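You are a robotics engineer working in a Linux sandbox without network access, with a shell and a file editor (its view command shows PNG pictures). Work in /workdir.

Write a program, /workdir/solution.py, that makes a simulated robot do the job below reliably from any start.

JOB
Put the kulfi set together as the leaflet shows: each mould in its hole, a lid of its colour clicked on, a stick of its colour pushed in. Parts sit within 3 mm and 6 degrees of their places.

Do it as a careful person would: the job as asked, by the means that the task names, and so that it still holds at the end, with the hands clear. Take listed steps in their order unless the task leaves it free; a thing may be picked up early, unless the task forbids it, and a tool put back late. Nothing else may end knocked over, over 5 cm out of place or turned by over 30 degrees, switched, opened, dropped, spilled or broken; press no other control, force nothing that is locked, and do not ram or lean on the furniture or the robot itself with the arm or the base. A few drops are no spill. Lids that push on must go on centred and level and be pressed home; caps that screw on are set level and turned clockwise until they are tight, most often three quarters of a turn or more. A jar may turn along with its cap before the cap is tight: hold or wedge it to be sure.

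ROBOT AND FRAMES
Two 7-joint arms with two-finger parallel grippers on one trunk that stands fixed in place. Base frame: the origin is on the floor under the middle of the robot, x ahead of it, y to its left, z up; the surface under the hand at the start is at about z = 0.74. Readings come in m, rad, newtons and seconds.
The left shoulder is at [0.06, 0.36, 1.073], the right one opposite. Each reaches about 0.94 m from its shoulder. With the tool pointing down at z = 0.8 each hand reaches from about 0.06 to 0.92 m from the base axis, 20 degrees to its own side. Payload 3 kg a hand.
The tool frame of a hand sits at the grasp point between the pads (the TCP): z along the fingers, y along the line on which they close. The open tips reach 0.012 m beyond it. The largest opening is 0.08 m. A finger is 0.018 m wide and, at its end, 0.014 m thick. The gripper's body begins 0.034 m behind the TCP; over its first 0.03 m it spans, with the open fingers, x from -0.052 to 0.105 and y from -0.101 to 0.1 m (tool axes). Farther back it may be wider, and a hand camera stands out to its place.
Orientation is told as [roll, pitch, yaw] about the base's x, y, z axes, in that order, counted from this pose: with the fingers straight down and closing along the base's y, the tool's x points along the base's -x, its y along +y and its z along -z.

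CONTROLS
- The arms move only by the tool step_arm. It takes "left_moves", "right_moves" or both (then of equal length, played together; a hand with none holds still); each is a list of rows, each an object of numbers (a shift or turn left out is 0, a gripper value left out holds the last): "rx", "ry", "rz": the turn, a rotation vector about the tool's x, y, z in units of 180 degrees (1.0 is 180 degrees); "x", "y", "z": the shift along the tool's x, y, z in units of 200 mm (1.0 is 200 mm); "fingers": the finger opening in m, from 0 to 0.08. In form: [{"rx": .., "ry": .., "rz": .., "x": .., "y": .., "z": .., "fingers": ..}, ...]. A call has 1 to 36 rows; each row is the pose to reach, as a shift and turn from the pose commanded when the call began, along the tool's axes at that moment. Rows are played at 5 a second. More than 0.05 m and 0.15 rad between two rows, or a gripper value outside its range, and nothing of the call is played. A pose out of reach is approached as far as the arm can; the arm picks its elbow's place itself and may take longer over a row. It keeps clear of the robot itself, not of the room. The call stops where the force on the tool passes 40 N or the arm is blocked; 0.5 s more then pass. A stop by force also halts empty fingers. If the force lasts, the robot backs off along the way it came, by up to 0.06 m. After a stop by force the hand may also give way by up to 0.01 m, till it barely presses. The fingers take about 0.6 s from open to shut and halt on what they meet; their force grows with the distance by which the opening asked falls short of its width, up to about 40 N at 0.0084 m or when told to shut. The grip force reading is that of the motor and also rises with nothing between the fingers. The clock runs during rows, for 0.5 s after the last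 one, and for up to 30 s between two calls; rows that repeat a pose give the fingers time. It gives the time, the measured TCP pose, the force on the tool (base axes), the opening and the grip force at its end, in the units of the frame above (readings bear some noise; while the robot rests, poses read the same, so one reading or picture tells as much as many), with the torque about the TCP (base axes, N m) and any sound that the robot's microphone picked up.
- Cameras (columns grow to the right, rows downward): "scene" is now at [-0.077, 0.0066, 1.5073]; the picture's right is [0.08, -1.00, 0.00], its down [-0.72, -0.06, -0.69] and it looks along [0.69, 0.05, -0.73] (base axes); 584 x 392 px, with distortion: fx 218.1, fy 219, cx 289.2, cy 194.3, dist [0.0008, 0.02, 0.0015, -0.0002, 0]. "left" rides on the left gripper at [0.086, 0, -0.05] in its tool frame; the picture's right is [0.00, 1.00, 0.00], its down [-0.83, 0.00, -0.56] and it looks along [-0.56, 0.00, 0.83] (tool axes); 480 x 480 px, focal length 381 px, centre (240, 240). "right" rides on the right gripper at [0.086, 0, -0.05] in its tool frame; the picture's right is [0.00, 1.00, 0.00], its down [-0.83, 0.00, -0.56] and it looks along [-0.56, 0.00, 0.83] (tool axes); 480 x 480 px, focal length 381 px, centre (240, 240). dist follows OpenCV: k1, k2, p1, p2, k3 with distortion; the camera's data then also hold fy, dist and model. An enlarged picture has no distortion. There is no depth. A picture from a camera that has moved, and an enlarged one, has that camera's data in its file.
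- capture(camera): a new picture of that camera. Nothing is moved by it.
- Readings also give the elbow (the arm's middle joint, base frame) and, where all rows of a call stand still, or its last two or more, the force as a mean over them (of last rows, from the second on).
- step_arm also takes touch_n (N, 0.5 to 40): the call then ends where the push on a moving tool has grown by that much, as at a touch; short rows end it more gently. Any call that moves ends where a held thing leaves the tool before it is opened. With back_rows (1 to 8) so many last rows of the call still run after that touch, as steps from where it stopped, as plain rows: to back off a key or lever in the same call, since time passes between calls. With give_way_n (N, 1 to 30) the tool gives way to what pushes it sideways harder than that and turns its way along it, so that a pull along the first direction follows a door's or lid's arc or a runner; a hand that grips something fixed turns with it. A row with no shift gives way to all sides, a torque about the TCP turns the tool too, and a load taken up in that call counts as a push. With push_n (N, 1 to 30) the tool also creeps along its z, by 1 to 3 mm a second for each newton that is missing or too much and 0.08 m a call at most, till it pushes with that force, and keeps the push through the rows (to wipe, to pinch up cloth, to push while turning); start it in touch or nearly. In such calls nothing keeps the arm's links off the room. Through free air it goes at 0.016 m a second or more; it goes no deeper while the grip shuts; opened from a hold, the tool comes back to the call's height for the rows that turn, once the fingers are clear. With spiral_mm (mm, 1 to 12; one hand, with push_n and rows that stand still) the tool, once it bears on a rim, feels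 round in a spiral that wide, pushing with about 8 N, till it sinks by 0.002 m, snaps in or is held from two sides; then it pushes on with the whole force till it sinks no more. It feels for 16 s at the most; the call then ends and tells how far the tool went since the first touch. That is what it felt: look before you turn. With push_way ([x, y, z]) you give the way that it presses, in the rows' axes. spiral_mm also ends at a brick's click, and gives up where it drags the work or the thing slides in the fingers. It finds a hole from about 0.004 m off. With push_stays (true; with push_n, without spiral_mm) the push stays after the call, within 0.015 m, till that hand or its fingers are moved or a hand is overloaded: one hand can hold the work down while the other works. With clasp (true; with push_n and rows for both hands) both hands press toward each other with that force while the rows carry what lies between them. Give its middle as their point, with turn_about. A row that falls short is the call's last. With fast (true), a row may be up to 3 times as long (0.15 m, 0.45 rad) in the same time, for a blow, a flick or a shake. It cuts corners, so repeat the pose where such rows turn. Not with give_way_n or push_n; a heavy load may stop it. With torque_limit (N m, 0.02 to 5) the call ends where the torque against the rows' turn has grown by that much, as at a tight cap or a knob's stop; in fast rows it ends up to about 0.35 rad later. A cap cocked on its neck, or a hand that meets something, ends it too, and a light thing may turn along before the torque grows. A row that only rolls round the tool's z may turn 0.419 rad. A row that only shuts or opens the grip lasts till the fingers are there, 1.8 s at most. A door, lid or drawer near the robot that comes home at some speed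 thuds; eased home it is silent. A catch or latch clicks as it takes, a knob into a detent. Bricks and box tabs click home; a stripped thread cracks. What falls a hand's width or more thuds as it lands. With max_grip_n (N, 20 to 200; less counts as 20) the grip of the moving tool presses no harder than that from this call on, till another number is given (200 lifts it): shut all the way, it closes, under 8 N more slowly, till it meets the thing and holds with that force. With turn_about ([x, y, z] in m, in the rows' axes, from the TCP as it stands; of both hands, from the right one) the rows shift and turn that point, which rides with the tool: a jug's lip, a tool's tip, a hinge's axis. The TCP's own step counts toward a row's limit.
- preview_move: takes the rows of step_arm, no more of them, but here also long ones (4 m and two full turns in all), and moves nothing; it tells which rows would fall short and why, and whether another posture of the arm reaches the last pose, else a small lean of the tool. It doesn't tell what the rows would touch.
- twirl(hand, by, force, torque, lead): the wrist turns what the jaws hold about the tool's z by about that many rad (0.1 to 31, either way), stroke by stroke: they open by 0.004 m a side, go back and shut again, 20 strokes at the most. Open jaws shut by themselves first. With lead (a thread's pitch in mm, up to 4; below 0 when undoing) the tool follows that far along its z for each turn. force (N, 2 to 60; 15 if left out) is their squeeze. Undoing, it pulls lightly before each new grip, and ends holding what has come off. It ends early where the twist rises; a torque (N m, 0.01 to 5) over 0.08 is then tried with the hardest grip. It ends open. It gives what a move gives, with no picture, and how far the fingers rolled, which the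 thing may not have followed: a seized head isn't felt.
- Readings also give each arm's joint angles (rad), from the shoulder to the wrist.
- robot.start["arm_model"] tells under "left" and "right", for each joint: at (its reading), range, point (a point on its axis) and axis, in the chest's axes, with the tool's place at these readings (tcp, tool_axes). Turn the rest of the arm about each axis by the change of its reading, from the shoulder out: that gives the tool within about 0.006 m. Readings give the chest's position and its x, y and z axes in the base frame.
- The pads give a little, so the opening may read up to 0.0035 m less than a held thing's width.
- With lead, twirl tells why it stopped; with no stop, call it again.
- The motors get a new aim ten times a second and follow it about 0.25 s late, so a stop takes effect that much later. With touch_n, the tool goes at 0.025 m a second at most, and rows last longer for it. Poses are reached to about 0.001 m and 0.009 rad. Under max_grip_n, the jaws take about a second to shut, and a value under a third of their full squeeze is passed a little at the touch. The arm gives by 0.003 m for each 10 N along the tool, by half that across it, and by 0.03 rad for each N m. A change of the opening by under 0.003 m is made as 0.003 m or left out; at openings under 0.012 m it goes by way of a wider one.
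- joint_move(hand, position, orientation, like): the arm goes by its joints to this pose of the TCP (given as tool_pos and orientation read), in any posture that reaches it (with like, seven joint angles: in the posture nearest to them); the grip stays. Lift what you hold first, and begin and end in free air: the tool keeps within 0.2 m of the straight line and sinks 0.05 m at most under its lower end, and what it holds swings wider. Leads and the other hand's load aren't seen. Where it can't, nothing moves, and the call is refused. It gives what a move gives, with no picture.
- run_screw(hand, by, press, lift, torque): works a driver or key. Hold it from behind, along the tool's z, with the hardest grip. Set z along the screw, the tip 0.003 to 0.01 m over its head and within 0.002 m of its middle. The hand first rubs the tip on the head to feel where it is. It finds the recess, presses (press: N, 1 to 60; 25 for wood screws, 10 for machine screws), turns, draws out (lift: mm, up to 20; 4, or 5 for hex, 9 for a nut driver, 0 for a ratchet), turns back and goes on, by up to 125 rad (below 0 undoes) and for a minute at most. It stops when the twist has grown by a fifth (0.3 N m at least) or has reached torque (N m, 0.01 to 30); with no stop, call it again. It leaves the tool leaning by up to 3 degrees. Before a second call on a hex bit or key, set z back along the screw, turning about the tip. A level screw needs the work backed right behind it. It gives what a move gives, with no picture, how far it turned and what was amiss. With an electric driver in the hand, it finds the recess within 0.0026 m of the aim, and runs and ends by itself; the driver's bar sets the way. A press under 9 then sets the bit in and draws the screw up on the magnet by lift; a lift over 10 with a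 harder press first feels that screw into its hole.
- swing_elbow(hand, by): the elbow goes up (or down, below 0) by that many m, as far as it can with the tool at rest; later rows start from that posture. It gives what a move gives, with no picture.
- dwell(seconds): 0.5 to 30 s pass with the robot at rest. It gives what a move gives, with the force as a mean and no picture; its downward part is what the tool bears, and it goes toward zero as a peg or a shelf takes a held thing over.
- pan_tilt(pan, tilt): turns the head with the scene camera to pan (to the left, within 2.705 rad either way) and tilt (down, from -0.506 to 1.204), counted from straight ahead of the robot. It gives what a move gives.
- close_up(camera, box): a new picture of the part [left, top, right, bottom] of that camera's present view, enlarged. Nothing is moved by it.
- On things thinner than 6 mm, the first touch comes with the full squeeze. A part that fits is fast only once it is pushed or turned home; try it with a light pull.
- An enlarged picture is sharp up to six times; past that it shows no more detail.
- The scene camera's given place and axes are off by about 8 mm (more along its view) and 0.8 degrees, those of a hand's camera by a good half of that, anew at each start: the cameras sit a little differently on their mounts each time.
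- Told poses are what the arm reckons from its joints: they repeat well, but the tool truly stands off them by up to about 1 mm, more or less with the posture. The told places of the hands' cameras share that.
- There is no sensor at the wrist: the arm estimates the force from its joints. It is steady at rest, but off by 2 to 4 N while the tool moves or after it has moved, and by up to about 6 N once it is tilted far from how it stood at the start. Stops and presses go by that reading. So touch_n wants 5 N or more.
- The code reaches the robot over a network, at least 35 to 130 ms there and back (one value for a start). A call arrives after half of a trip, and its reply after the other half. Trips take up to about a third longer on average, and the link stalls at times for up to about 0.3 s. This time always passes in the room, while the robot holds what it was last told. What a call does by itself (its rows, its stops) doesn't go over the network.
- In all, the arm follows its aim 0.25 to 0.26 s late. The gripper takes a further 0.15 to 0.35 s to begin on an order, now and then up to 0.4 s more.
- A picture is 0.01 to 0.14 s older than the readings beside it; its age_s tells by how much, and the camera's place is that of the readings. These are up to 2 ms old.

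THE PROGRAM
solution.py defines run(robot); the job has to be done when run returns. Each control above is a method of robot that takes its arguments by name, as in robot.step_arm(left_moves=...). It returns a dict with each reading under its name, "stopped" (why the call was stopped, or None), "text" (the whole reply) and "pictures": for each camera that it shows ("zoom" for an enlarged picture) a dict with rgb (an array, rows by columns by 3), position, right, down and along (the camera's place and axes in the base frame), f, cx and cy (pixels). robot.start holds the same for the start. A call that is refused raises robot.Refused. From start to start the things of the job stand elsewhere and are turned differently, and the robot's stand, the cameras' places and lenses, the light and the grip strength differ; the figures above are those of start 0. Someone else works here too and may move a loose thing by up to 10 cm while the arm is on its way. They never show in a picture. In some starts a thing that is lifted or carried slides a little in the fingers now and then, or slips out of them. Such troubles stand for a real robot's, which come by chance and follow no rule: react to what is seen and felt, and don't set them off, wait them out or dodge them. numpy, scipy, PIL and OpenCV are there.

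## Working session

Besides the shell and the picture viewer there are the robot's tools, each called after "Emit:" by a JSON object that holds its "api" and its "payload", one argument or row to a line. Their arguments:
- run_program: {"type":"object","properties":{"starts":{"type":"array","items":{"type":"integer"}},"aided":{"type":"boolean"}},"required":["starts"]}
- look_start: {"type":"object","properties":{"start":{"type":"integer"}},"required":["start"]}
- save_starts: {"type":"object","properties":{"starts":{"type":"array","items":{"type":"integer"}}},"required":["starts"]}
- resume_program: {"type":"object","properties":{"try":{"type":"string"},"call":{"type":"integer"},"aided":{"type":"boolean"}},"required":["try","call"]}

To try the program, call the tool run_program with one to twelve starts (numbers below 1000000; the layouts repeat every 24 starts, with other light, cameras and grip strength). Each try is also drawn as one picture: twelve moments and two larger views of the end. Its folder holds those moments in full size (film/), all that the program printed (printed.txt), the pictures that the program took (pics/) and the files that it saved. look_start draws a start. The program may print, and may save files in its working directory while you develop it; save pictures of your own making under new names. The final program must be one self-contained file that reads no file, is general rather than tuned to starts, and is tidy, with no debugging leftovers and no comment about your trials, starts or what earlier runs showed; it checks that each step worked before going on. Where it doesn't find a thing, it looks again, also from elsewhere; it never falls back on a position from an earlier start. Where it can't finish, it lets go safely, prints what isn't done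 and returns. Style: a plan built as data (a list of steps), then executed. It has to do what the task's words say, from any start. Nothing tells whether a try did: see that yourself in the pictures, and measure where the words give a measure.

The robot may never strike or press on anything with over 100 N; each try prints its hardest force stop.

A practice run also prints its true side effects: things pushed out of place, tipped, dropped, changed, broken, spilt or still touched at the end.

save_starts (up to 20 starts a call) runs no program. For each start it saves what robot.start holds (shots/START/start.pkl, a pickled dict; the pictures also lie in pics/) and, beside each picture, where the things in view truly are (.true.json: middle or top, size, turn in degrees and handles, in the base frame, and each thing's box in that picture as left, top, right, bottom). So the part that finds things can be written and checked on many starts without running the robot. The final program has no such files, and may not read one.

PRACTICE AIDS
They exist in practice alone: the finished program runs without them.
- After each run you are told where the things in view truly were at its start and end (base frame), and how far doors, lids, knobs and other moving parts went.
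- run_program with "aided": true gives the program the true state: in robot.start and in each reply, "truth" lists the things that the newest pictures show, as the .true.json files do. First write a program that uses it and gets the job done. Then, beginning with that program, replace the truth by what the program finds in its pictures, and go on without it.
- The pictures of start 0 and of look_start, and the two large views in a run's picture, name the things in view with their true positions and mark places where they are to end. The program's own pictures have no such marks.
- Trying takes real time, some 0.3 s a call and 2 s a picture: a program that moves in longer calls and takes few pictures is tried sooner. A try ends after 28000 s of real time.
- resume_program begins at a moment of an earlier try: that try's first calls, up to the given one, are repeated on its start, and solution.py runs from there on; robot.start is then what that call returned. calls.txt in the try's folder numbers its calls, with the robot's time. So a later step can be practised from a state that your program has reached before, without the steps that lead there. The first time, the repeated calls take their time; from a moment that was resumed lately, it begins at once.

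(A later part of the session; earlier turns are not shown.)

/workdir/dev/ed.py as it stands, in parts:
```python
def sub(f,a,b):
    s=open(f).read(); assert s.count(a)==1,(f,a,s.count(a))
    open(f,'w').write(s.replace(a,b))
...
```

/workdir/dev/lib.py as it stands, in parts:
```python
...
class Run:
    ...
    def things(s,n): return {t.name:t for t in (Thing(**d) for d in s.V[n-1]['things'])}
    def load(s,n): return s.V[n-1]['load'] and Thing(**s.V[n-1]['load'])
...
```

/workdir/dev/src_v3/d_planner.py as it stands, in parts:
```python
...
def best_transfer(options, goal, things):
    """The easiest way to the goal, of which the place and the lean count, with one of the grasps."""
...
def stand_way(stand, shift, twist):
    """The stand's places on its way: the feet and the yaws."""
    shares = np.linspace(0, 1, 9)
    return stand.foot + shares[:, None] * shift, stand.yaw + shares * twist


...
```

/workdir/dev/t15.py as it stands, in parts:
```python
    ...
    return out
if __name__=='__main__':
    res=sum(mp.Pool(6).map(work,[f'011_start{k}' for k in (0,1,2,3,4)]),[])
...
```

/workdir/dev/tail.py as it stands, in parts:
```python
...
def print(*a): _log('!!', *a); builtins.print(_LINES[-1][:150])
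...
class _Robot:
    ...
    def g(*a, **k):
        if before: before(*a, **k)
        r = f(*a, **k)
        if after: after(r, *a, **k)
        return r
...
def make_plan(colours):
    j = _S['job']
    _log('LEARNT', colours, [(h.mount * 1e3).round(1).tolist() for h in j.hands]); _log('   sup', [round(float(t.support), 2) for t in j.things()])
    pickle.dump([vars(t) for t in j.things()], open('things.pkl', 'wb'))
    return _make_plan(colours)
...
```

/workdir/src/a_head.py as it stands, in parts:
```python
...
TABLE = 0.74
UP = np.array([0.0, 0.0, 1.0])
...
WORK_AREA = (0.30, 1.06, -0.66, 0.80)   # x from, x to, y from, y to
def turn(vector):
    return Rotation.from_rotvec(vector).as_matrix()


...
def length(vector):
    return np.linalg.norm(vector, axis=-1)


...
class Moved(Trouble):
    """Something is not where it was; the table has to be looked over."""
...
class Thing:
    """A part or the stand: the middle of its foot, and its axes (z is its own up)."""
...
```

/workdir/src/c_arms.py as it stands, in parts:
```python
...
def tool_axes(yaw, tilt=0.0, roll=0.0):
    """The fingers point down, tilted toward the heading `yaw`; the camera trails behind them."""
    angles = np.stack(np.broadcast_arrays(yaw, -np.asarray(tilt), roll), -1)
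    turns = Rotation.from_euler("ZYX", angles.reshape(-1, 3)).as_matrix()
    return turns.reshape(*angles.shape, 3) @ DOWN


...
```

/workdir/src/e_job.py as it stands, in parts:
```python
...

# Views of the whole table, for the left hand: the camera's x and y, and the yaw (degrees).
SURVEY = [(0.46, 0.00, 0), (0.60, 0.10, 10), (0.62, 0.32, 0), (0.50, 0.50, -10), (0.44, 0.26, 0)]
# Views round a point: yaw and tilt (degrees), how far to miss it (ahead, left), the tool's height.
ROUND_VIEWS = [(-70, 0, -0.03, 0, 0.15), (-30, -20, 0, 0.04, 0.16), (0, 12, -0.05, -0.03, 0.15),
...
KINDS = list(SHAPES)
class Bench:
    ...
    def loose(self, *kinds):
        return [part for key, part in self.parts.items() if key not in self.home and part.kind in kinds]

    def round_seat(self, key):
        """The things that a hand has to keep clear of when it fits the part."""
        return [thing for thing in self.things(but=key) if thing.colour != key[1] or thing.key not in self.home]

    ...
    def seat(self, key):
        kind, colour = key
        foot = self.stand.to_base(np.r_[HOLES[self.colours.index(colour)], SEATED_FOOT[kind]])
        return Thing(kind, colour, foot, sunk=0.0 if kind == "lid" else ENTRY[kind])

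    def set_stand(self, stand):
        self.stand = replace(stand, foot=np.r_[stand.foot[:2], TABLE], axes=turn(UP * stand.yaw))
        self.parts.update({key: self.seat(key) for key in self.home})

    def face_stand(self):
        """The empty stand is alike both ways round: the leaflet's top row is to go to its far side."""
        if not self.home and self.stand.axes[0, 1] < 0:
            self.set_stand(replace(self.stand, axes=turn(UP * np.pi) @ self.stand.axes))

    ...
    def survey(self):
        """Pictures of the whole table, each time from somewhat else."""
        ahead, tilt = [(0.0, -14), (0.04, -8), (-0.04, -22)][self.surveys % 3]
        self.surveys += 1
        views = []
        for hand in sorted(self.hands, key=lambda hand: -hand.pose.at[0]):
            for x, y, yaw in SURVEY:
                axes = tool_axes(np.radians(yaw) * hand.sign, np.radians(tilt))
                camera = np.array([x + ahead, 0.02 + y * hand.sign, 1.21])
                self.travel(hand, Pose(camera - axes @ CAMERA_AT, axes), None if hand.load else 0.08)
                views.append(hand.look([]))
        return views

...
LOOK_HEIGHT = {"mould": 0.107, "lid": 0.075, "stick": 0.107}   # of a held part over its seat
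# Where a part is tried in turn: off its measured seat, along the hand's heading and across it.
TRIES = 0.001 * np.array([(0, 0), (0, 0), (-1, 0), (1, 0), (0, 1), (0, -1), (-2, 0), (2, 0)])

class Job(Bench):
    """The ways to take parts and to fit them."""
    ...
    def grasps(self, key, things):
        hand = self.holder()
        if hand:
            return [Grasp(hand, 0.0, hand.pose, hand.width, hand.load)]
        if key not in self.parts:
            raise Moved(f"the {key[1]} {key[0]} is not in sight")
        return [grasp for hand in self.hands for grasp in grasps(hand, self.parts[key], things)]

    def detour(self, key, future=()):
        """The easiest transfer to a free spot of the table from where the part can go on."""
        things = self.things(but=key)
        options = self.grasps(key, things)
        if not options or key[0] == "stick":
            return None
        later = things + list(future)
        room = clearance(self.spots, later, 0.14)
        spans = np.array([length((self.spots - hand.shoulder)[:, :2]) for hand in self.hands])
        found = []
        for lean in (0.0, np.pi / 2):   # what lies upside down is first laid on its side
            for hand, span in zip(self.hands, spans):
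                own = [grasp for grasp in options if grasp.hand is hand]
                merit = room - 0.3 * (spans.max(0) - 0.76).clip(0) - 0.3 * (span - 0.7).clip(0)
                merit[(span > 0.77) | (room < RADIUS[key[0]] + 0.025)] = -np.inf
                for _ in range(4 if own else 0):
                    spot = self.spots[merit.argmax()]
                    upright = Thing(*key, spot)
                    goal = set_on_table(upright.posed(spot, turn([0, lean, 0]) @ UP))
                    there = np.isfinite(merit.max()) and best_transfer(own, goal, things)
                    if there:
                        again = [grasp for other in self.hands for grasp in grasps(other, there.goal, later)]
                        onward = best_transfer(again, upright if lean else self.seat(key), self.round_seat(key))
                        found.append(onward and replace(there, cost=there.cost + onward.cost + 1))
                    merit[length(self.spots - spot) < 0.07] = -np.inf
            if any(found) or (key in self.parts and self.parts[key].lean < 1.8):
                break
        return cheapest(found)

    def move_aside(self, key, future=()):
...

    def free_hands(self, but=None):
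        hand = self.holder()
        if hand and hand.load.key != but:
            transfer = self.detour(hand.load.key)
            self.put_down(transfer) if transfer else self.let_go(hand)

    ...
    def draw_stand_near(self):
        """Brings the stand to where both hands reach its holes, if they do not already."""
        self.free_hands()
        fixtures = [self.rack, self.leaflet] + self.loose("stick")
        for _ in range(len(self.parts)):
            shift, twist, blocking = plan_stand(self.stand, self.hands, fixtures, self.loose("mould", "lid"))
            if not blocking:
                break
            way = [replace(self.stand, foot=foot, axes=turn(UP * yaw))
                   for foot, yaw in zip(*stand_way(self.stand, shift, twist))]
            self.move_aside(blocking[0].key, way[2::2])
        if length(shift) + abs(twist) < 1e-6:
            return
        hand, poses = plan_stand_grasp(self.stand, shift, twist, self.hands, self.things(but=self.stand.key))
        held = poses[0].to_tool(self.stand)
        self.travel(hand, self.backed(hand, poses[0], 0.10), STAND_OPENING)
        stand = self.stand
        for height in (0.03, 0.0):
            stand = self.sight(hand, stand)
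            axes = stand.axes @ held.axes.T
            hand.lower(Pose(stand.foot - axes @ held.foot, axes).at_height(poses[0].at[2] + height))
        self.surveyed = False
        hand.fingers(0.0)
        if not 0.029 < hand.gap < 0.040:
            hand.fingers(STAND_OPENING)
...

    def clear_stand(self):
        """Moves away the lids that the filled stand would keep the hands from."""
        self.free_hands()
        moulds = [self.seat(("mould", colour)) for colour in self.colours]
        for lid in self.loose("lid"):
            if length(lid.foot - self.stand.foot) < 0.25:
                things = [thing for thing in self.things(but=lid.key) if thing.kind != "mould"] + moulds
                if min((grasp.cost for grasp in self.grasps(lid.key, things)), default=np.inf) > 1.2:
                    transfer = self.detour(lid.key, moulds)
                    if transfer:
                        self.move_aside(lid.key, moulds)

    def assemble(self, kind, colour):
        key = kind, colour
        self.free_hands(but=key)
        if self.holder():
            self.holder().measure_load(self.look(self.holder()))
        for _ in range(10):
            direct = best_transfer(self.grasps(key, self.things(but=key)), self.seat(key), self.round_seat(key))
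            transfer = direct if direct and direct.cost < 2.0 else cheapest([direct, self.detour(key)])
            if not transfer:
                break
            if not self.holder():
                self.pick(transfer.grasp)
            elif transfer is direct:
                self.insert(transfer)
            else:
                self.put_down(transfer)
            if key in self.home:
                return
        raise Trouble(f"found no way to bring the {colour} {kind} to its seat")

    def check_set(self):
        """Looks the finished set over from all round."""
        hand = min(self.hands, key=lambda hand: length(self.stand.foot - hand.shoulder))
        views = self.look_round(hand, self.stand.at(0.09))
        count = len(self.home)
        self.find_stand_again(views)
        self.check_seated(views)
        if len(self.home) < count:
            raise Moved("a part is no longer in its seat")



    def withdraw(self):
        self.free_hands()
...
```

```bash
cd /workdir; cat src/f_run.py dev/tail.py dev/build.sh dev/lib.py dev/ed.py dev/brief.py; ls dev runs
```

```text
# ---------------------------------------------------------------- the plan

ATTEMPTS = 6   # at each step


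@dataclass
class Step:
    text: str
    action: callable
    part: tuple = ()   # the kind and colour of the part that it fits
    done: bool = False
    failures: int = 0

    def is_done(self, job):
        return self.part in job.home if self.part else self.done


def make_plan(colours):
    """The leaflet's steps: moulds, lids, sticks; of each the far row, then the near one, from the right."""
    order = colours[2::-1] + colours[:2:-1]
    return [Step("draw the stand into reach", Job.draw_stand_near),
            Step("clear the lids away from the stand", Job.clear_stand),
            *[Step(f"fit the {colour} {kind}", Job.assemble, (kind, colour)) for kind in KINDS for colour in order],
            Step("check the finished set", Job.check_set)]


def carry_out(job, plan):
    """Does the first open step, again and again; gives the steps that stay open."""
    look_again = False
    while True:
        remaining = [step for step in plan if not step.is_done(job)]
        if not remaining or remaining[0].failures == ATTEMPTS:
            return remaining
        step = remaining[0]
        try:
            if look_again:
                job.find_all(job.survey())
                look_again = False
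            else:
                step.action(job, *step.part)
                step.done = True
        except (Trouble, job.robot.Refused) as trouble:
            print(f"{step.text}: {trouble}")
            step.failures += 1
            look_again = job.spots.size > 0 and (isinstance(trouble, Moved) or step.failures > 1)


def run(robot):
    job = Job(robot)
    remaining = carry_out(job, [Step("find the set and read the leaflet", Job.learn_table)])
    remaining = remaining or carry_out(job, make_plan(job.colours))
    remaining += carry_out(job, [Step("let go and take the hands away", Job.withdraw)])
    print("Not done: " + "; ".join(step.text for step in remaining) if remaining else "The kulfi set is put together.")


# ================= dev logging (not in the final program)
import pickle, time, sys
np.set_printoptions(precision=1, suppress=True, linewidth=200)
_T = {}; _S = dict(clock=0, pic=0, depth=0); _VIEWS = []
import builtins
_LINES = []
def _log(*a): _LINES.append(" ".join(map(str, (f"[{_S['clock']:.0f}s p{_S['pic']}]", *a))))
def print(*a): _log('!!', *a); builtins.print(_LINES[-1][:150])
def _true(thing):
    return _T.get("kulfi stand" if thing.kind == "stand" else thing.name)
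def _err(thing):
    t = _true(thing)
    return "" if t is None else f"err{(thing.middle - t['centre']) * 1e3}"
class _Robot:
    def __init__(s, r): s.r = r; s.start = r.start; s.Refused = r.Refused
    def __getattr__(s, name):
        def call(**kw):
            o = getattr(s.r, name)(**kw)
            if 'clock' in o: _S['clock'] = o['clock']
            if name == 'capture':
                _S['pic'] += 1; _T.clear()
                for t in o.get('truth') or []: _T[t['name']] = t
            if name == 'step_arm':
                side = 'left' if 'left_moves' in kw else 'right'
                for l in o['text'].split('\n'):
                    if 'out of reach' in l: _log('   SHORT', l[:4], l[l.find('('):], o[side + '_joint angles'], o[side + '_tool_pos'], o[side + '_orientation'])
                if (o['stopped'] or o.get('heard')):
                    st = (o['stopped'] or '')
                    st = 'touch' if 'as much as was asked' in st else st
                    _log('   stop', st, kw.get('touch_n'), 'heard', o.get('heard'), 'z %.4f' % o[side + '_tool_pos'][2], 'F', o[side + '_contact_force'], 'gap', o[side + '_finger_gap'])
            return o
        return call
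def _wrap(cls, name, before=None, after=None):
    f = getattr(cls, name)
    def g(*a, **k):
        if before: before(*a, **k)
        r = f(*a, **k)
        if after: after(r, *a, **k)
        return r
    setattr(cls, name, g)
def _ang(axes):
    y, p, r = Rotation.from_matrix(axes @ DOWN).as_euler('ZYX', degrees=True); return f"yaw {y:.0f} tilt {-p:.0f}"
_wrap(Job, 'pick', before=lambda j, g: _log('PICK', g.load.name, g.hand.side, 'cost %.2f' % g.cost, 'w %.0f' % (g.width * 1e3), 'at', j.parts[g.load.key].foot * 1e3, 'lean %.0f' % np.degrees(j.parts[g.load.key].lean), _ang(g.pose.axes)))
_wrap(Hand, 'unwind', before=lambda h: _log('   unwind', h.side, h.joints))
def _fo(r, h, poses, **k):
    if len(poses) == 3 and k.get('touch_n'): _log('   servo hover', (_S['from'] - poses[0].at) * 1e3, 'end', (h.pose.at - poses[2].at)[:2] * 1e3)
_wrap(Hand, 'follow', before=lambda h, *a, **k: _S.update({'from': h.pose.at}), after=_fo)
_wrap(Job, 'insert', before=lambda j, t: _log(' INSERT cost %.2f' % t.cost, t.goal.foot * 1e3, _ang(t.axes)))
_wrap(Job, 'put_down', before=lambda j, t: _log(' PUT cost %.2f' % t.cost, t.goal.foot * 1e3, 'lean %.0f' % np.degrees(t.goal.lean), _ang(t.axes)))
_wrap(Job, 'press_from_above', before=lambda j, p: print(' PRESS ABOVE', p.name, p.foot * 1e3))
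_wrap(Bench, 'sight', after=lambda r, j, hand, thing, **k: _log('   sight', thing.name, 'sup %.2f' % r.support, 'shift', (r.foot - thing.foot) * 1e3, _err(r)))
def _ml(r, hand, view):
    d = (hand.load.foot - _S['load'].foot) * 1e3
    _log('   load sup %.2f' % hand.load.support, 'moved %.1f' % length(d), 'foot', hand.load.foot * 1e3, 'axis', np.degrees(hand.load.axis[:2]), _err(hand.held))
_wrap(Hand, 'measure_load', before=lambda hand, view: _S.update(load=hand.load), after=_ml)
_wrap(Bench, 'measure_seat', after=lambda r, j, key, view: _log('   seat off', (r.foot - j.seat(key).foot) * 1e3, _err(r)[:0]))
_wrap(Bench, 'find_all', before=lambda j, v: _log('FIND ALL'), after=lambda r, j, v: _log('   found; weak', [(t.name, round(float(t.support), 2)) for t in [j.stand, j.rack] + j.loose(*KINDS) if t.support < 0.7], 'missing', j.missing(), 'home', len(j.home)))
def _se(r, j, key, v):
    p = j.parts.get(key); t = p and _true(p)
    print('SEARCH', key, p and ('sup %.2f lean %.0f' % (p.support, np.degrees(p.lean)), p.middle * 1e3, _err(p), t and t.get('tilt')))
_wrap(Bench, 'search', after=_se)
_fit = fit
def fit(things, views, slack, *a, **k):
    r = _fit(things, views, slack, *a, **k)
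    if slack is IN_SEAT: _log('   seated sup %.2f' % r[0].support, (r[0].foot - things[0].foot) * 1e3, 'lean %.1f' % np.degrees(r[0].lean))
    return r
_plan_stand = plan_stand
def plan_stand(*a):
    r = _plan_stand(*a); _log('STAND', a[0].foot * 1e3, '%.0f' % np.degrees(a[0].yaw), 'shift', r[0] * 1e3, 'twist %.0f' % np.degrees(r[1]), [p.name for p in r[2]]); return r
_look = Hand.look
def _look2(hand, scene):
    v = _look(hand, scene); _VIEWS.append(dict(n=_S['pic'], side=hand.side, gap=hand.gap, mount=hand.mount.copy(), load=hand.load and vars(hand.load).copy(), truth=dict(_T), things=[vars(t).copy() for t in _S['job'].things()])); return v
Hand.look = _look2
_make_plan = make_plan
def make_plan(colours):
    j = _S['job']
    _log('LEARNT', colours, [(h.mount * 1e3).round(1).tolist() for h in j.hands]); _log('   sup', [round(float(t.support), 2) for t in j.things()])
    pickle.dump([vars(t) for t in j.things()], open('things.pkl', 'wb'))
    return _make_plan(colours)
_wrap(Bench, '__init__', after=lambda r, j, robot: _S.update(job=j))
_run = run
def run(robot):
    t0 = time.process_time()
    try:
        _run(_Robot(robot))
    finally:
        pickle.dump(_VIEWS, open('views.pkl', 'wb')); print('END cpu %.0f' % (time.process_time() - t0), 'home', len(_S['job'].home))
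        open('log.txt', 'w').write("\n".join(_LINES) + "\n")
#!/bin/bash
cd /workdir
cat src/[a-z]_*.py > solution.py
if [ "$1" = dev ]; then cat dev/tail.py >> solution.py; fi
python -m py_compile solution.py && wc -l solution.py
import sys,pickle,time,glob,json,os
exec(''.join(open(f).read() for f in sorted(glob.glob('/workdir/src/[a-z]_*.py'))))
np.set_printoptions(precision=2,suppress=True,linewidth=170)
class Run:
    def __init__(s,name):
        s.dir=glob.glob(f'/workdir/runs/{name}*')[0]
        s.V=pickle.load(open(s.dir+'/views.pkl','rb'))
        s.files=[f for f in sorted(glob.glob(s.dir+'/pics/*.png'),key=lambda f:int(os.path.basename(f).split('_')[0])) if not os.path.basename(f).startswith('000_')]
    def view(s,n,mount=None):
        e=s.V[n-1]; f=s.files[n-1]; p=json.load(open(f[:-3]+'json')); p['rgb']=cv2.imread(f)[...,::-1]
        return View(p,(e['mount'].copy() if mount is None else mount),e['gap'],list(s.things(n).values()),s.load(n))
    def mounts(s): return {e['side']:e['mount'].copy() for e in s.V}
    def things(s,n): return {t.name:t for t in (Thing(**d) for d in s.V[n-1]['things'])}
    def load(s,n): return s.V[n-1]['load'] and Thing(**s.V[n-1]['load'])
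    def truth(s,n): return s.V[n-1]['truth']
def overlay(v,things,scale=1,reach=0.001,tag=''):
    im=cv2.resize(np.uint8(np.clip(v.rgb*110,0,255))[...,::-1],None,fx=scale,fy=scale,interpolation=cv2.INTER_CUBIC).copy()
    for t in things:
        if t.kind in('rack','leaflet'): continue
        P,n,o,ok=find_edges(t,v,reach)
        if len(P)==0: continue
        for p,k in zip(v.project(P),ok):
            cv2.circle(im,tuple(np.int32(np.round((p+0.5)*scale-0.5))),1,(255,255,0) if k else (0,0,255),-1)
    im=im[::-1,::-1].copy(); cv2.putText(im,str(tag),(5,im.shape[0]-8),0,0.6,(0,255,255),1)
    return im
def sheet(ims,n=3,name='v'):
    ims=list(ims)
    while len(ims)%n: ims.append(np.zeros_like(ims[0]))
    cv2.imwrite(f'/workdir/dev/{name}.png',np.vstack([np.hstack(ims[i:i+n]) for i in range(0,len(ims),n)]))
def sub(f,a,b):
    s=open(f).read(); assert s.count(a)==1,(f,a,s.count(a))
    open(f,'w').write(s.replace(a,b))
H,V,A,P,J,R=[f'/workdir/src/{n}.py' for n in('a_head','b_vision','c_arms','d_planner','e_job','f_run')]
T='/workdir/dev/tail.py'
import sys,glob,re
for d in sorted(sum([glob.glob(f'/workdir/runs/{a}*') for a in sys.argv[1:]],[])):
    try: L=open(d+'/log.txt').read().split('\n')
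    except FileNotFoundError: continue
    out=[]; cur=None; tries=0; notes=[]
    def flush():
        if cur and (tries>1 or notes): out.append(f'{cur} tries {tries} '+' | '.join(notes))
    for l in L:
        m=re.match(r'\[(\d+)s p(\d+)\] PICK (\w+ \w+) (\w+)',l)
        if m: flush(); cur=f'p{m[2]} {m[3]} {m[4]}'; tries=0; notes=[]
        elif 'seat off' in l: tries+=1
        elif any(k in l for k in ('SHORT','SLID','PUT','!!','FIND ALL')) and 'END' not in l and 'put together' not in l:
            (notes if cur else out).append(l[:95])
        elif 'load sup' in l:
            s=float(re.search(r'sup ([\d.]+)',l)[1]); mv=float(re.search(r'moved ([\d.]+)',l)[1])
            if s<0.7 or mv>5: notes.append(f"load {l.split(']')[0][1:]} sup {s} mv {mv}")
        elif 'sight' in l or 'seated' in l:
            s=float(re.search(r'sup ([\d.]+)',l)[1])
            if 0<s<0.62: notes.append(l[:60])
    flush()
    print(d.split('/')[-1], L[-2][:60]); print('\n'.join('    '+o[:420] for o in out))
dev:
a1.py
brief.py
build.sh
common.py
ed.py
fails.py
lib.py
m.png
m0.png
m1.png
m2.png
m3.png
m4.png
m5.png
mont.py
mont2.py
multi.py
sheet.py
show.py
src_v2
src_v3
t1.py
t10.py
t11.py
t12.py
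t13.py
t14.py
t15.py
t16.py
t17.py
t18.py
t19.py
t2.py
t20.py
t21.py
t22.py
t3.py
t4.py
t5.py
t6.py
t7.py
t8.py
t9.py
tail.py
truth.txt
v.png

runs:
002_start1
004_start0
005_start0
006_start0
007_start0
008_start0
008_start1
008_start2
008_start3
009_start0
010_start1
010_start2
010_start3
010_start4
010_start5
010_start6
011_start0
011_start1
011_start2
011_start3
011_start4
011_start5
012_start4
013_start5
014_start5
015_start5
016_start0
016_start1
016_start2
016_start3
016_start4
016_start5
017_start1
017_start2
017_start5
017_start6
017_start7
017_start8
018_start2
018_start5
019_start1
019_start10
019_start6
019_start7
019_start8
019_start9
020_start10
021_start11
021_start12
021_start13
021_start14
021_start15
021_start16
021_start17
```

```bash
cd /workdir; cp -r src dev/src_v4; python dev/brief.py 021 019; grep -n -E "STAND|LEARNT|!!|PICK|PUT" runs/021_start16/log.txt | cut -c1-170 | head -60
```

```text
019_start1 [753s p159] !! END cpu 49 home 18
    [78s p22] FIND ALL
    p82 purple lid right tries 0 [408s p84] !! fit the purple lid: the purple lid is not where it was | [441s p94] FIND ALL
    p94 purple lid right tries 2 
019_start10 [908s p190] !! END cpu 69 home 18
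    [81s p22] FIND ALL
    p25 blue lid right tries 0 [121s p26] !! clear the lids away from the stand: something has come near the blue lid | [161s p36] FIND ALL
    p36 blue lid right tries 0 [188s p40]  PUT cost 1.24 [ 660. -320.  740.] lean 0 yaw 50 tilt -20 | [196s p41] !! clear the lids away from the stand: the blue lid slipped out of the fingers | [233s p51] FIND ALL
    p108 purple lid right tries 10 [612s p128] !! fit the purple lid: the purple lid does not go in
019_start6 [756s p152] !! END cpu 44 home 18
    [81s p22] FIND ALL
    p25 blue lid right tries 0 [133s p29]  PUT cost 1.01 [ 540. -220.  740.] lean 0 yaw 60 tilt -4
    p109 green stick right tries 2 
019_start7 [726s p147] !! END cpu 38 home 18
    [83s p22] FIND ALL
    p68 yellow lid right tries 2 
019_start8 [781s p149] !! END cpu 48 home 18
    [89s p22] FIND ALL
    p43 purple mould left tries 1 load 234s p48 sup 0.6 mv 0.3
    p82 purple lid right tries 3 
    p106 green stick right tries 2 
019_start9 [822s p164] !! END cpu 60 home 18
    [82s p22] FIND ALL
    p61 green lid right tries 9 [413s p81] !! fit the green lid: the green lid does not go in | load 413s p82 sup 0.62 mv 0.2
    p99 purple lid right tries 2 
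021_start11 [808s p178] !! END cpu 50 home 18
    [82s p22] FIND ALL
    p25 green mould left tries 1 load 135s p29 sup 0.77 mv 5.8
    p67 green lid left tries 2 [313s p72]  PUT cost 6.21 [718.4 171.1 764.8] lean 90 yaw -100 tilt 31 | [328s p73] !! fit the green lid: the left hand met something on its way down | [371s p83] FIND ALL | [388s p85]  PUT cost 4.70 [720. 320. 740.] lean 0 yaw -80 tilt -54
    p115 pink lid right tries 2 [546s p118]    sight pink lid sup 0.58 shift [-0.7  0.2  0.4 | load 550s p119 sup 0.68 mv 5.2
021_start12 [739s p166] !! END cpu 45 home 18
    [80s p22] FIND ALL
    p25 blue lid right tries 0 [131s p29]  PUT cost 1.86 [ 680. -220.  740.] lean 0 yaw -40 tilt -36
    p101 pink lid left tries 1 load 478s p105 sup 0.61 mv 0.7
    p108 blue lid right tries 3 
021_start13 [713s p163] !! END cpu 39 home 18
    [84s p22] FIND ALL
    p22 red mould left tries 0 [104s p26]  PUT cost 1.03 [520. 240. 740.] lean 0 yaw -60 tilt -1
021_start14 [646s p157] !! END cpu 36 home 18
    [86s p22] FIND ALL
021_start15 [745s p179] !! END cpu 45 home 18
    [82s p22] !! find the set and read the leaflet: the leaflet could not be read
    [160s p44] FIND ALL
021_start16 [704s p174] !! END cpu 51 home 11
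    [80s p22] !! find the set and read the leaflet: the leaflet could not be read
    [155s p44] FIND ALL
    p44 green lid left tries 0 [176s p48]  PUT cost 1.61 [660. 500. 740.] lean 0 yaw -70 tilt 5
    p109 red lid right tries 3 
    p127 pink lid right tries 1 [562s p134] !! fit the blue lid: found no way to bring the blue lid to its seat | [562s p134] !! fit the blue lid: found no way to bring the blue lid to its seat | [595s p144] FIND ALL | [595s p144] !! fit the blue lid: found no way to bring the blue lid to its seat | [630s p154] FIND ALL | [630s p154] !! fit the blue lid: found no way to bring the blue lid to its seat | [664s p164] FIND A
021_start17 [729s p166] !! END cpu 51 home 18
    [76s p22] FIND ALL
    p25 green lid left tries 0 [136s p29]  PUT cost 1.02 [ 500. -240.  740.] lean 0 yaw -110 tilt -6 | load 142s p30 sup 0.68 mv 0.5
    p94 purple lid right tries 3 load 442s p98 sup 0.75 mv 5.3
1:[80s p22] !! find the set and read the leaflet: the leaflet could not be read
4:[155s p44] LEARNT ['red', 'yellow', 'green', 'blue', 'pink', 'purple'] [[-1.8, 2.0, 0.6, -1.4, -5.2, -5.3], [-1.9, -1.9, -3.6, 7.9, -2.7, 4.4]]
6:[155s p44] STAND [806.3 170.5 740. ] -14 shift [ -75. -150.    0.] twist -70 ['green lid']
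7:[155s p44] PICK green lid left cost 0.03 w 50 at [742.2 -19.3 740. ] lean 0 yaw -40 tilt 5
12:[176s p48]  PUT cost 1.61 [660. 500. 740.] lean 0 yaw -70 tilt 5
16:[192s p50] STAND [806.3 170.5 740. ] -14 shift [ -75. -150.    0.] twist -70 []
21:[212s p53] PICK green mould left cost 0.14 w 42 at [832.3 358.3 740. ] lean 0 yaw -20 tilt 15
33:[242s p60] PICK yellow mould left cost 0.02 w 42 at [755.5 447.3 740. ] lean 0 yaw -40 tilt 5
45:[271s p67] PICK red mould left cost 0.00 w 42 at [518.9 198.2 740. ] lean 0 yaw -50 tilt -0
57:[298s p74] PICK purple mould left cost 0.00 w 42 at [728.7 624.6 740. ] lean 0 yaw -20 tilt -0
69:[328s p81] PICK pink mould left cost 2.04 w 42 at [940.7 468.6 740. ] lean 0 yaw -170 tilt -35
81:[362s p88] PICK blue mould left cost 0.00 w 42 at [624.8 409.3 740. ] lean 0 yaw -40 tilt -0
93:[392s p95] PICK green lid left cost 0.14 w 50 at [660.6 499.7 740.1] lean 0 yaw -30 tilt 15
105:[423s p102] PICK yellow lid right cost 0.06 w 50 at [ 638.8 -214.2  740. ] lean 0 yaw 60 tilt 10
117:[459s p109] PICK red lid right cost 0.25 w 50 at [ 872.5 -261.4  740. ] lean 0 yaw 20 tilt 20
137:[506s p120] PICK purple lid right cost 0.00 w 50 at [ 604.6 -135.9  740. ] lean 0 yaw 70 tilt -0
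149:[534s p127] PICK pink lid right cost 0.02 w 50 at [ 803.4 -160.5  740. ] lean 0 yaw 70 tilt 5
161:[562s p134] !! fit the blue lid: found no way to bring the blue lid to its seat
162:[562s p134] !! fit the blue lid: found no way to bring the blue lid to its seat
165:[595s p144] !! fit the blue lid: found no way to bring the blue lid to its seat
168:[630s p154] !! fit the blue lid: found no way to bring the blue lid to its seat
171:[664s p164] !! fit the blue lid: found no way to bring the blue lid to its seat
174:[699s p174] !! fit the blue lid: found no way to bring the blue lid to its seat
175:[704s p174] !! Not done: fit the blue lid; fit the green stick; fit the yellow stick; fit the red stick; fit the purple stick; fit the pink stick; fit the blue stick;
176:[704s p174] !! END cpu 51 home 11
```

View /workdir/runs/021_start16/film.png

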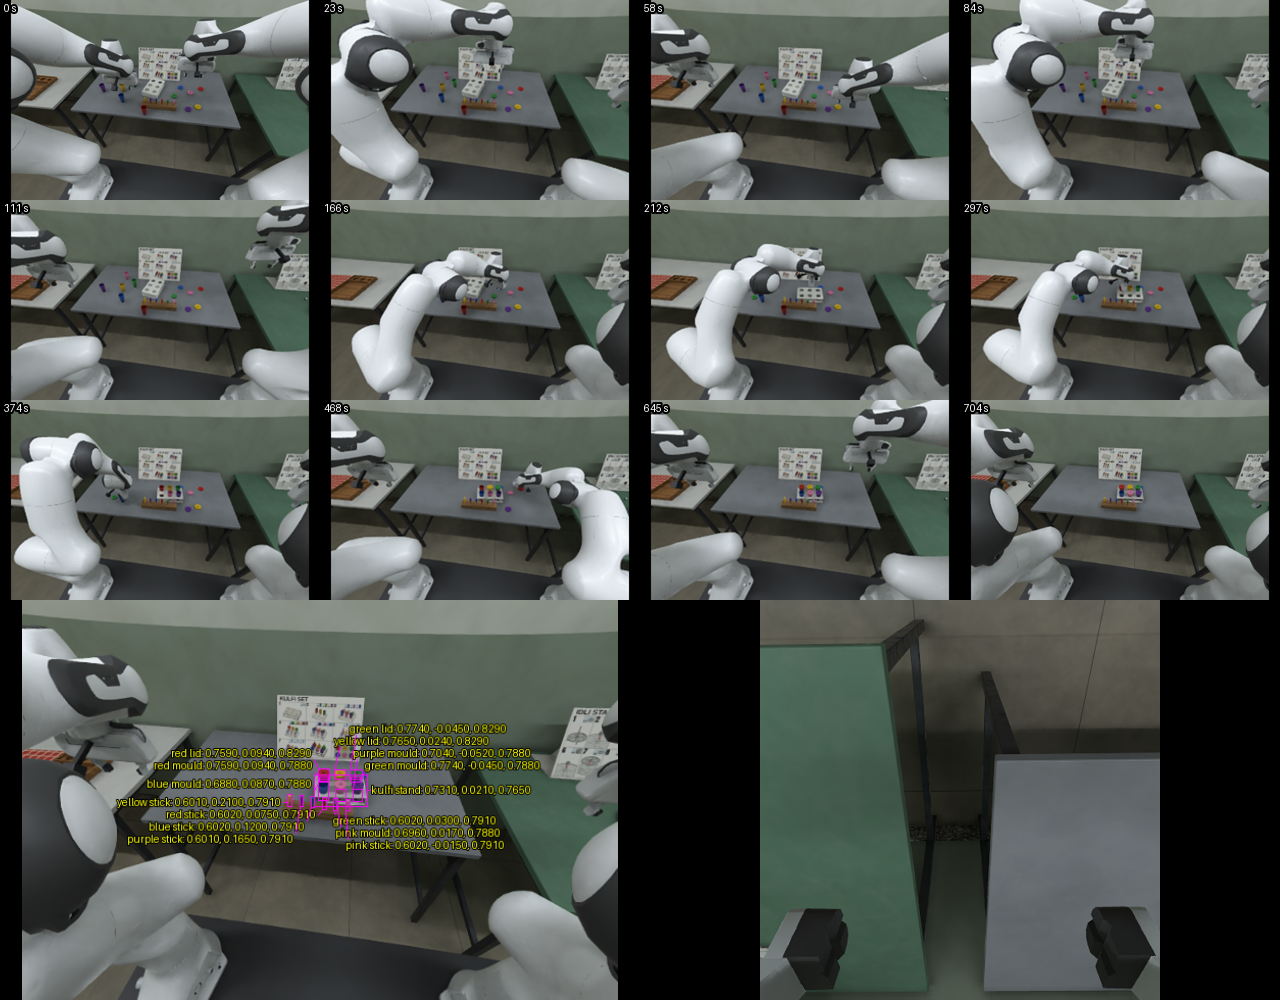

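```bash
cd /workdir; cat > dev/t23.py <<'E'
exec(open('/workdir/dev/lib.py').read())
seen={}
for d in sorted(glob.glob('/workdir/runs/*')):
    if os.path.exists(d+'/things.pkl'): seen[int(d.split('start')[1])%24]=d
for s,d in sorted(seen.items()):
    T=[Thing(**t) for t in pickle.load(open(d+'/things.pkl','rb'))]
    print(s,d[-11:],len(T),[(t.kind,(t.foot[:2]*1e3).round().tolist(),round(np.degrees(t.yaw))) for t in T[:3]])
E
python dev/t23.py; cat dev/t22.py; cat dev/multi.py
```

```text
0 /016_start0 21 [('stand', [726.0, 124.0], -15), ('rack', [500.0, 128.0], 94), ('leaflet', [917.0, 51.0], -91)]
1 /019_start1 21 [('stand', [804.0, 19.0], -15), ('rack', [576.0, -20.0], 82), ('leaflet', [967.0, -61.0], -91)]
2 /018_start2 21 [('stand', [789.0, 125.0], -83), ('rack', [548.0, 36.0], 90), ('leaflet', [938.0, -55.0], -90)]
3 /016_start3 21 [('stand', [727.0, 42.0], -23), ('rack', [508.0, -16.0], 82), ('leaflet', [921.0, -162.0], -93)]
4 /016_start4 21 [('stand', [705.0, 49.0], -90), ('rack', [540.0, 32.0], 72), ('leaflet', [909.0, -175.0], -88)]
5 /018_start5 21 [('stand', [699.0, 35.0], -160), ('rack', [508.0, -4.0], 86), ('leaflet', [935.0, -198.0], -88)]
6 /019_start6 21 [('stand', [792.0, -50.0], -98), ('rack', [512.0, 108.0], 92), ('leaflet', [945.0, -111.0], -90)]
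7 /019_start7 21 [('stand', [732.0, 73.0], -125), ('rack', [528.0, 4.0], 78), ('leaflet', [930.0, -156.0], -86)]
8 /019_start8 21 [('stand', [777.0, 84.0], -126), ('rack', [500.0, 124.0], 90), ('leaflet', [937.0, -29.0], -90)]
9 /019_start9 21 [('stand', [690.0, 76.0], -89), ('rack', [508.0, 92.0], 92), ('leaflet', [886.0, 17.0], -96)]
10 019_start10 21 [('stand', [727.0, 86.0], -11), ('rack', [504.0, 108.0], 86), ('leaflet', [911.0, 8.0], -95)]
11 021_start11 21 [('stand', [803.0, -52.0], -156), ('rack', [604.0, 72.0], 92), ('leaflet', [985.0, -135.0], -92)]
12 021_start12 21 [('stand', [785.0, 89.0], -78), ('rack', [508.0, 164.0], 98), ('leaflet', [946.0, 66.0], -87)]
13 021_start13 21 [('stand', [779.0, 216.0], -107), ('rack', [528.0, 4.0], 84), ('leaflet', [947.0, 0.0], -88)]
14 021_start14 21 [('stand', [705.0, 50.0], -90), ('rack', [528.0, 48.0], 88), ('leaflet', [891.0, -118.0], -91)]
15 021_start15 21 [('stand', [761.0, 36.0], -5), ('rack', [552.0, 144.0], 96), ('leaflet', [990.0, 42.0], -85)]
16 021_start16 21 [('stand', [806.0, 170.0], -14), ('rack', [600.0, 96.0], 90), ('leaflet', [995.0, 12.0], -88)]
17 021_start17 21 [('stand', [773.0, 43.0], -116), ('rack', [488.0, -32.0], 92), ('leaflet', [929.0, -167.0], -92)]
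exec(open('/workdir/dev/lib.py').read())
ims=[]
for a in sys.argv[1:]:
    run,n=a.split(':'); r=Run(run); n=int(n); v=r.view(n); T=r.things(n); L=r.load(n)
    b=T[L.colour+(' mould' if L.kind=='lid' else ' lid')]
    s=fit([b],[v],close_by)[0]
    im=overlay(v,[s,v.held],3,tag='')
    c=(479-v.project(s.at(HEIGHT[s.kind]-0.01)))*3; x=int(np.clip(c[0]-240,0,1440-480)); y=int(np.clip(c[1]-240,0,1440-480))
    im=im[y:y+480,x:x+480].copy(); cv2.putText(im,a+' %.2f'%s.support,(5,470),0,0.6,(0,255,255),1); ims.append(im)
sheet(ims,3)
exec(open('/workdir/dev/lib.py').read())
# usage: multi.py run:n[:name] ...
ims=[]
for a in sys.argv[1:]:
    run,n,*name=a.split(':'); r=Run(run); n=int(n); v=r.view(n); T=r.things(n)
    if not name: th=[]
    elif name[0]=='load': th=fit([v.tool.to_base(r.load(n))],[v],[0.004, 0.002, 0.004, 0.03, 0.15, 0], frame=v.tool.axes)
    elif name[0]=='all': th=list(T.values())
    else: th=fit([T[name[0].replace('_',' ')]],[v],resting)
    ims.append(overlay(v,th,tag=a+(' %.2f'%th[0].support if len(th)==1 else '')))
sheet(ims,min(3,len(ims)))
```

```bash
cd /workdir; cat > /tmp/e.py <<'E'
exec(open('/workdir/dev/ed.py').read())
sub(J,'''# Views of the whole table, for the left hand: the camera's x and y, and the yaw (degrees).
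SURVEY = [(0.46, 0.00, 0), (0.60, 0.10, 10), (0.62, 0.32, 0), (0.50, 0.50, -10), (0.44, 0.26, 0)]
''','''# Views of the whole table, for the left hand: the camera's x and y, the yaw and the tilt (degrees).
SURVEY = [(0.46, 0.00, 0, -14), (0.64, 0.03, 0, -2), (0.62, 0.15, 10, -14), (0.62, 0.34, 0, -14),
          (0.50, 0.50, -10, -14), (0.44, 0.26, 0, -14)]
''')
sub(J,'''        ahead, tilt = [(0.0, -14), (0.04, -8), (-0.04, -22)][self.surveys % 3]
''','''        ahead, lift = [(0.0, 0), (0.04, 6), (-0.04, -8)][self.surveys % 3]
''')
sub(J,'''            for x, y, yaw in SURVEY:
                axes = tool_axes(np.radians(yaw) * hand.sign, np.radians(tilt))
''','''            for x, y, yaw, tilt in SURVEY:
                axes = tool_axes(np.radians(yaw) * hand.sign, np.radians(tilt + lift))
''')
sub(J,'''                        onward = best_transfer(again, upright if lean else self.seat(key), self.round_seat(key))
''','''                        onward = best_transfer(again, upright if lean or future else self.seat(key),
                                               self.round_seat(key))
''')
sub(J,'''    def free_hands(self, but=None):
''','''    def make_way(self, parts, gone, coming):
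        """Moves aside those of the parts that are far harder to take once things have gone and come."""
        for part in parts:
            now = self.things(but=part.key)
            then = [thing for thing in now if thing.key not in gone]
            then += [thing for thing in coming if thing.key != part.key]
            easiest = [min((grasp.cost for grasp in self.grasps(part.key, things)), default=np.inf)
                       for things in (now, then)]
            if easiest[1] > max(EASY, easiest[0] + 0.5) and self.detour(part.key, coming):
                self.move_aside(part.key, coming)

    def free_hands(self, but=None):
''')
sub(J,'''            if not blocking:
                break
            way = [replace(self.stand, foot=foot, axes=turn(UP * yaw))
                   for foot, yaw in zip(*stand_way(self.stand, shift, twist))]
            self.move_aside(blocking[0].key, way[2::2])
        if length(shift) + abs(twist) < 1e-6:
            return
''','''            way = [replace(self.stand, foot=foot, axes=turn(UP * yaw))
                   for foot, yaw in zip(*stand_way(self.stand, shift, twist))][2::2]
            if not blocking:
                break
            self.move_aside(blocking[0].key, way)
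        if length(shift) + abs(twist) < 1e-6:
            return
        self.make_way(self.loose("mould", "lid"), [], way)
''')
s=open(J).read()
a=s.index('    def clear_stand(self):'); b=s.index('    def assemble(self')
s=s[:a]+'''    def clear_stand(self):
        """Moves away the parts that the filled stand would keep the hands from."""
        self.free_hands()
        moulds, lids = ([self.seat((kind, colour)) for colour in self.colours] for kind in KINDS[:2])
        self.make_way(self.loose("lid"), [mould.key for mould in moulds], moulds + lids)
        self.make_way(self.loose("mould"), [], moulds)

'''+s[b:]
s=s.replace('''            raise Moved("a part is no longer in its seat")



''','''            raise Moved("a part is no longer in its seat")

''')
s=s.replace('''TRIES = 0.001''','''TRIES = 0.001''').replace('''# Where a part is tried in turn''','''EASY = 1.0                                                     # the most that an easy grasp costs
# Where a part is tried in turn''')
open(J,'w').write(s)
sub(R,'clear the lids away from the stand','clear the room round the stand')
E
python /tmp/e.py
cat > dev/t24.py <<'E'
# offline dry run of the planning on the things of earlier runs
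exec(open('/workdir/dev/lib.py').read())
class FakeRobot:
    start={f'{s}_{k}':v for s,y in(('left',.5),('right',-.5)) for k,v in(('orientation',[0,0,0]),('tool_pos',[.4,y,1.1]),('finger_gap',.08),('joint angles',[0]*7))}
    class Refused(Exception): pass
class Dry(Job):
    def pick(s,g):
        s.log.append(f'pick {g.load.name} {g.cost:.1f}'+('b' if g.width<0.02 and g.load.kind=='lid' else '')); g.hand.load=g.load; g.hand.width=g.width; g.hand.pose=g.pose; s.parts.pop(g.load.key)
    def put_down(s,t):
        s.log.append(f'PUT {t.cost:.1f}'); t.grasp.hand.load=None; s.parts[t.goal.key]=t.goal
    def insert(s,t):
        s.log.append(f'ins {t.cost:.1f}'); t.grasp.hand.load=None; s.parts[t.goal.key]=s.seat(t.goal.key); s.home.add(t.goal.key)
    def travel(s,*a): raise StopIteration
def setup(d):
    T=[Thing(**t) for t in pickle.load(open(d+'/things.pkl','rb'))]
    j=Dry(FakeRobot()); j.log=[]; j.stand,j.rack,j.leaflet=T[:3]; j.parts={t.key:t for t in T[3:]}; j.colours=['red','yellow','green','blue','pink','purple']
    hull = cv2.convexHull(np.float32([thing.foot[:2] for thing in j.things()]))
    j.spots = np.array([(x, y, TABLE) for x in np.arange(*WORK_AREA[:2], 0.02) for y in np.arange(*WORK_AREA[2:], 0.02) if cv2.pointPolygonTest(hull, (x, y), True) > -0.01])
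    return j
_psg=plan_stand_grasp
def plan_stand_grasp(stand,shift,twist,hands,things):
    r=_psg(stand,shift,twist,hands,things); LAST[:]=[shift,twist]; return r
LAST=[]
def dry(j):
    for step in make_plan(j.colours)[:-1]:
        try: step.action(j,*step.part)
        except StopIteration:
            j.set_stand(replace(j.stand,foot=j.stand.foot+LAST[0],axes=turn(UP*LAST[1])@j.stand.axes)); j.face_stand(); j.log.append('STAND')
        except Trouble as t: j.log.append('!!!!'+str(t)); break
    out=[]
    for k,l in enumerate(j.log):
        if l.startswith(('PUT','!!')): out.append(j.log[k-1]+' '+l)
        elif l=='STAND': out.append(l)
        elif l.startswith('ins') and float(l.split()[1])>1.0: out.append(j.log[k-1]+' '+l)
    return out
seen={}
for d in sorted(glob.glob('/workdir/runs/*')):
    if os.path.exists(d+'/things.pkl'): seen[int(d.split('start')[1])%24]=d
if __name__=='__main__':
  for s,d in sorted(seen.items()):
    if sys.argv[1:] and str(s) not in sys.argv[1:]: continue
    t0=time.time(); j=setup(d); print(s,dry(j),'%.0fs'%(time.time()-t0),flush=True)
E
python dev/t24.py 0 1 2 3 4 5 6 7 8 > /tmp/o1 & python dev/t24.py 9 10 11 12 13 14 15 16 17 >/tmp/o2; wait; cat /tmp/o1 /tmp/o2
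```

```text
0 ['STAND'] 10s
1 ['STAND'] 9s
2 ['pick blue lid 0.0 PUT 1.0', 'STAND'] 12s
3 ['STAND'] 10s
4 ['STAND'] 12s
5 ['STAND'] 10s
6 ['pick blue lid 0.0 PUT 1.0', 'STAND'] 15s
7 ['STAND'] 10s
8 ['STAND'] 11s
9 ['STAND'] 11s
10 ['pick blue lid 0.5 PUT 1.2', 'STAND'] 12s
11 ['STAND'] 8s
12 ['pick purple lid 0.2 PUT 1.1', 'STAND', 'pick blue lid 2.4 ins 1.1'] 19s
13 ['pick red mould 0.0 PUT 1.0', 'STAND'] 9s
14 ['STAND'] 11s
15 ['STAND'] 8s
16 ['pick green lid 0.0 PUT 1.0', 'pick blue lid 1.1 PUT 1.6', 'STAND'] 11s
17 ['STAND', 'pick green lid 0.1 PUT 1.0'] 16s
```

```bash
cd /workdir; sed -i "s/elif l.startswith('ins') and float(l.split()\[1\])>1.0:/elif l.startswith('ins') and max(float(l.split()[1]),float(j.log[k-1].split()[-1].strip('b')))>0.8:/" dev/t24.py
cat > dev/t25.py <<'E'
exec(open('/workdir/dev/t24.py').read().split("if __name__")[0])
_mw=Job.make_way
def mw(self,parts,gone,coming):
    for part in parts:
        now = self.things(but=part.key)
        then = [thing for thing in now if thing.key not in gone]+[thing for thing in coming if thing.key != part.key]
        e = [min((grasp.cost for grasp in self.grasps(part.key, things)), default=np.inf) for things in (now, then)]
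        if max(e)>0.8: d=self.detour(part.key,coming); print('   ',part.name,part.foot[:2],np.round(e,2),d and d.cost, 'stand',self.stand.foot[:2],np.degrees(self.stand.yaw))
    _mw(self,parts,gone,coming)
Job.make_way=mw
for s in sys.argv[1:]:
    j=setup(seen[int(s)]); print(s); print(dry(j))
E
python dev/t25.py 0 1 2 3 4 5 6 7 8 > /tmp/o1 & python dev/t25.py 9 10 11 12 13 14 15 16 17 >/tmp/o2; wait; cat /tmp/o1 /tmp/o2
```

```text
0
['STAND']
1
    red lid [ 0.9 -0.2] [0.87 0.87] 2.4188786360428347 stand [0.8  0.02] -14.73355310051249
    yellow lid [ 0.93 -0.33] [1.6 1.6] 3.3838346791316165 stand [0.8  0.02] -14.73355310051249
    red lid [ 0.9 -0.2] [0.87 0.87] 2.4188786360428347 stand [0.71 0.  ] -104.73355310051252
    yellow lid [ 0.93 -0.33] [1.6 1.6] 3.3838346791316165 stand [0.71 0.  ] -104.73355310051252
['STAND', 'pick yellow lid 1.6 ins 1.0', 'pick red lid 1.1 ins 0.5']
2
['pick blue lid 0.0 PUT 1.0', 'STAND']
3
['STAND']
4
    blue lid [0.82 0.1 ] [2.3 2.3] 3.3360001110342656 stand [0.71 0.05] -89.5231385747284
    blue lid [0.82 0.1 ] [2.1 2.1] 3.1707471696207077 stand [0.68 0.02] -99.52313857472839
['STAND', 'pick blue lid 2.1b ins 0.1']
5
['STAND']
6
    blue lid [0.61 0.14] [0.04 1.72] 1.042586308719003 stand [ 0.79 -0.05] -97.7437471407129
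['pick blue lid 0.0 PUT 1.0', 'STAND']
7
['STAND']
8
['STAND']
9
['STAND']
10
    blue lid [ 0.83 -0.08] [0.39 3.32] 1.755105248427156 stand [0.73 0.09] -10.904858314751657
['pick blue lid 0.5 PUT 1.2', 'STAND']
11
    green lid [0.9 0.1] [inf inf] None stand [ 0.8  -0.05] -156.41070558983571
    green lid [0.9 0.1] [2.51 2.14] None stand [ 0.73 -0.02] -86.41070558983573
['STAND', 'pick green lid 2.3 ins 0.9']
12
    blue lid [ 0.89 -0.09] [inf inf] None stand [0.79 0.09] -78.04388792655774
    purple lid [0.62 0.14] [0.15 1.54] 1.2617260890731483 stand [0.79 0.09] -78.04388792655774
    blue lid [ 0.89 -0.09] [2.19 2.19] 4.207987696126323 stand [ 0.7  -0.02] -108.04388792655774
    pink lid [ 0.58 -0.03] [0.06 0.95] 1.125924202458419 stand [ 0.7  -0.02] -108.04388792655774
['pick purple lid 0.2 PUT 1.1', 'STAND', 'pick pink lid 0.9 ins 0.1', 'pick blue lid 2.4 ins 1.1']
13
    yellow lid [ 0.89 -0.19] [0.89 0.89] 2.4419709617253442 stand [0.78 0.22] -107.42065543855107
    yellow lid [ 0.89 -0.19] [0.89 0.89] 2.4419709617253442 stand [0.66 0.07] -87.42065543855107
['pick red mould 0.0 PUT 1.0', 'STAND', 'pick yellow lid 0.9 ins 0.6']
14
['STAND']
15
['STAND']
16
    pink mould [0.94 0.47] [1.72 1.72] 3.6895620297899216 stand [0.81 0.17] -13.75852143803711
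    blue lid [ 0.87 -0.07] [1.04  inf] 2.6812493030139617 stand [0.81 0.17] -13.75852143803711
    pink mould [0.94 0.47] [1.72 1.72] 3.6897054555508757 stand [0.73 0.02] -83.7585214380371
['pick green lid 0.0 PUT 1.0', 'pick blue lid 1.1 PUT 1.6', 'STAND', 'pick pink mould 2.0 ins 1.0']
17
    green lid [ 0.58 -0.05] [0.11  inf] 1.130071752840221 stand [ 0.7 -0. ] -96.46185481833761
['STAND', 'pick green lid 0.1 PUT 1.0']
```

```bash
cd /workdir; dev/build.sh dev
```

```text
1801 solution.py
```

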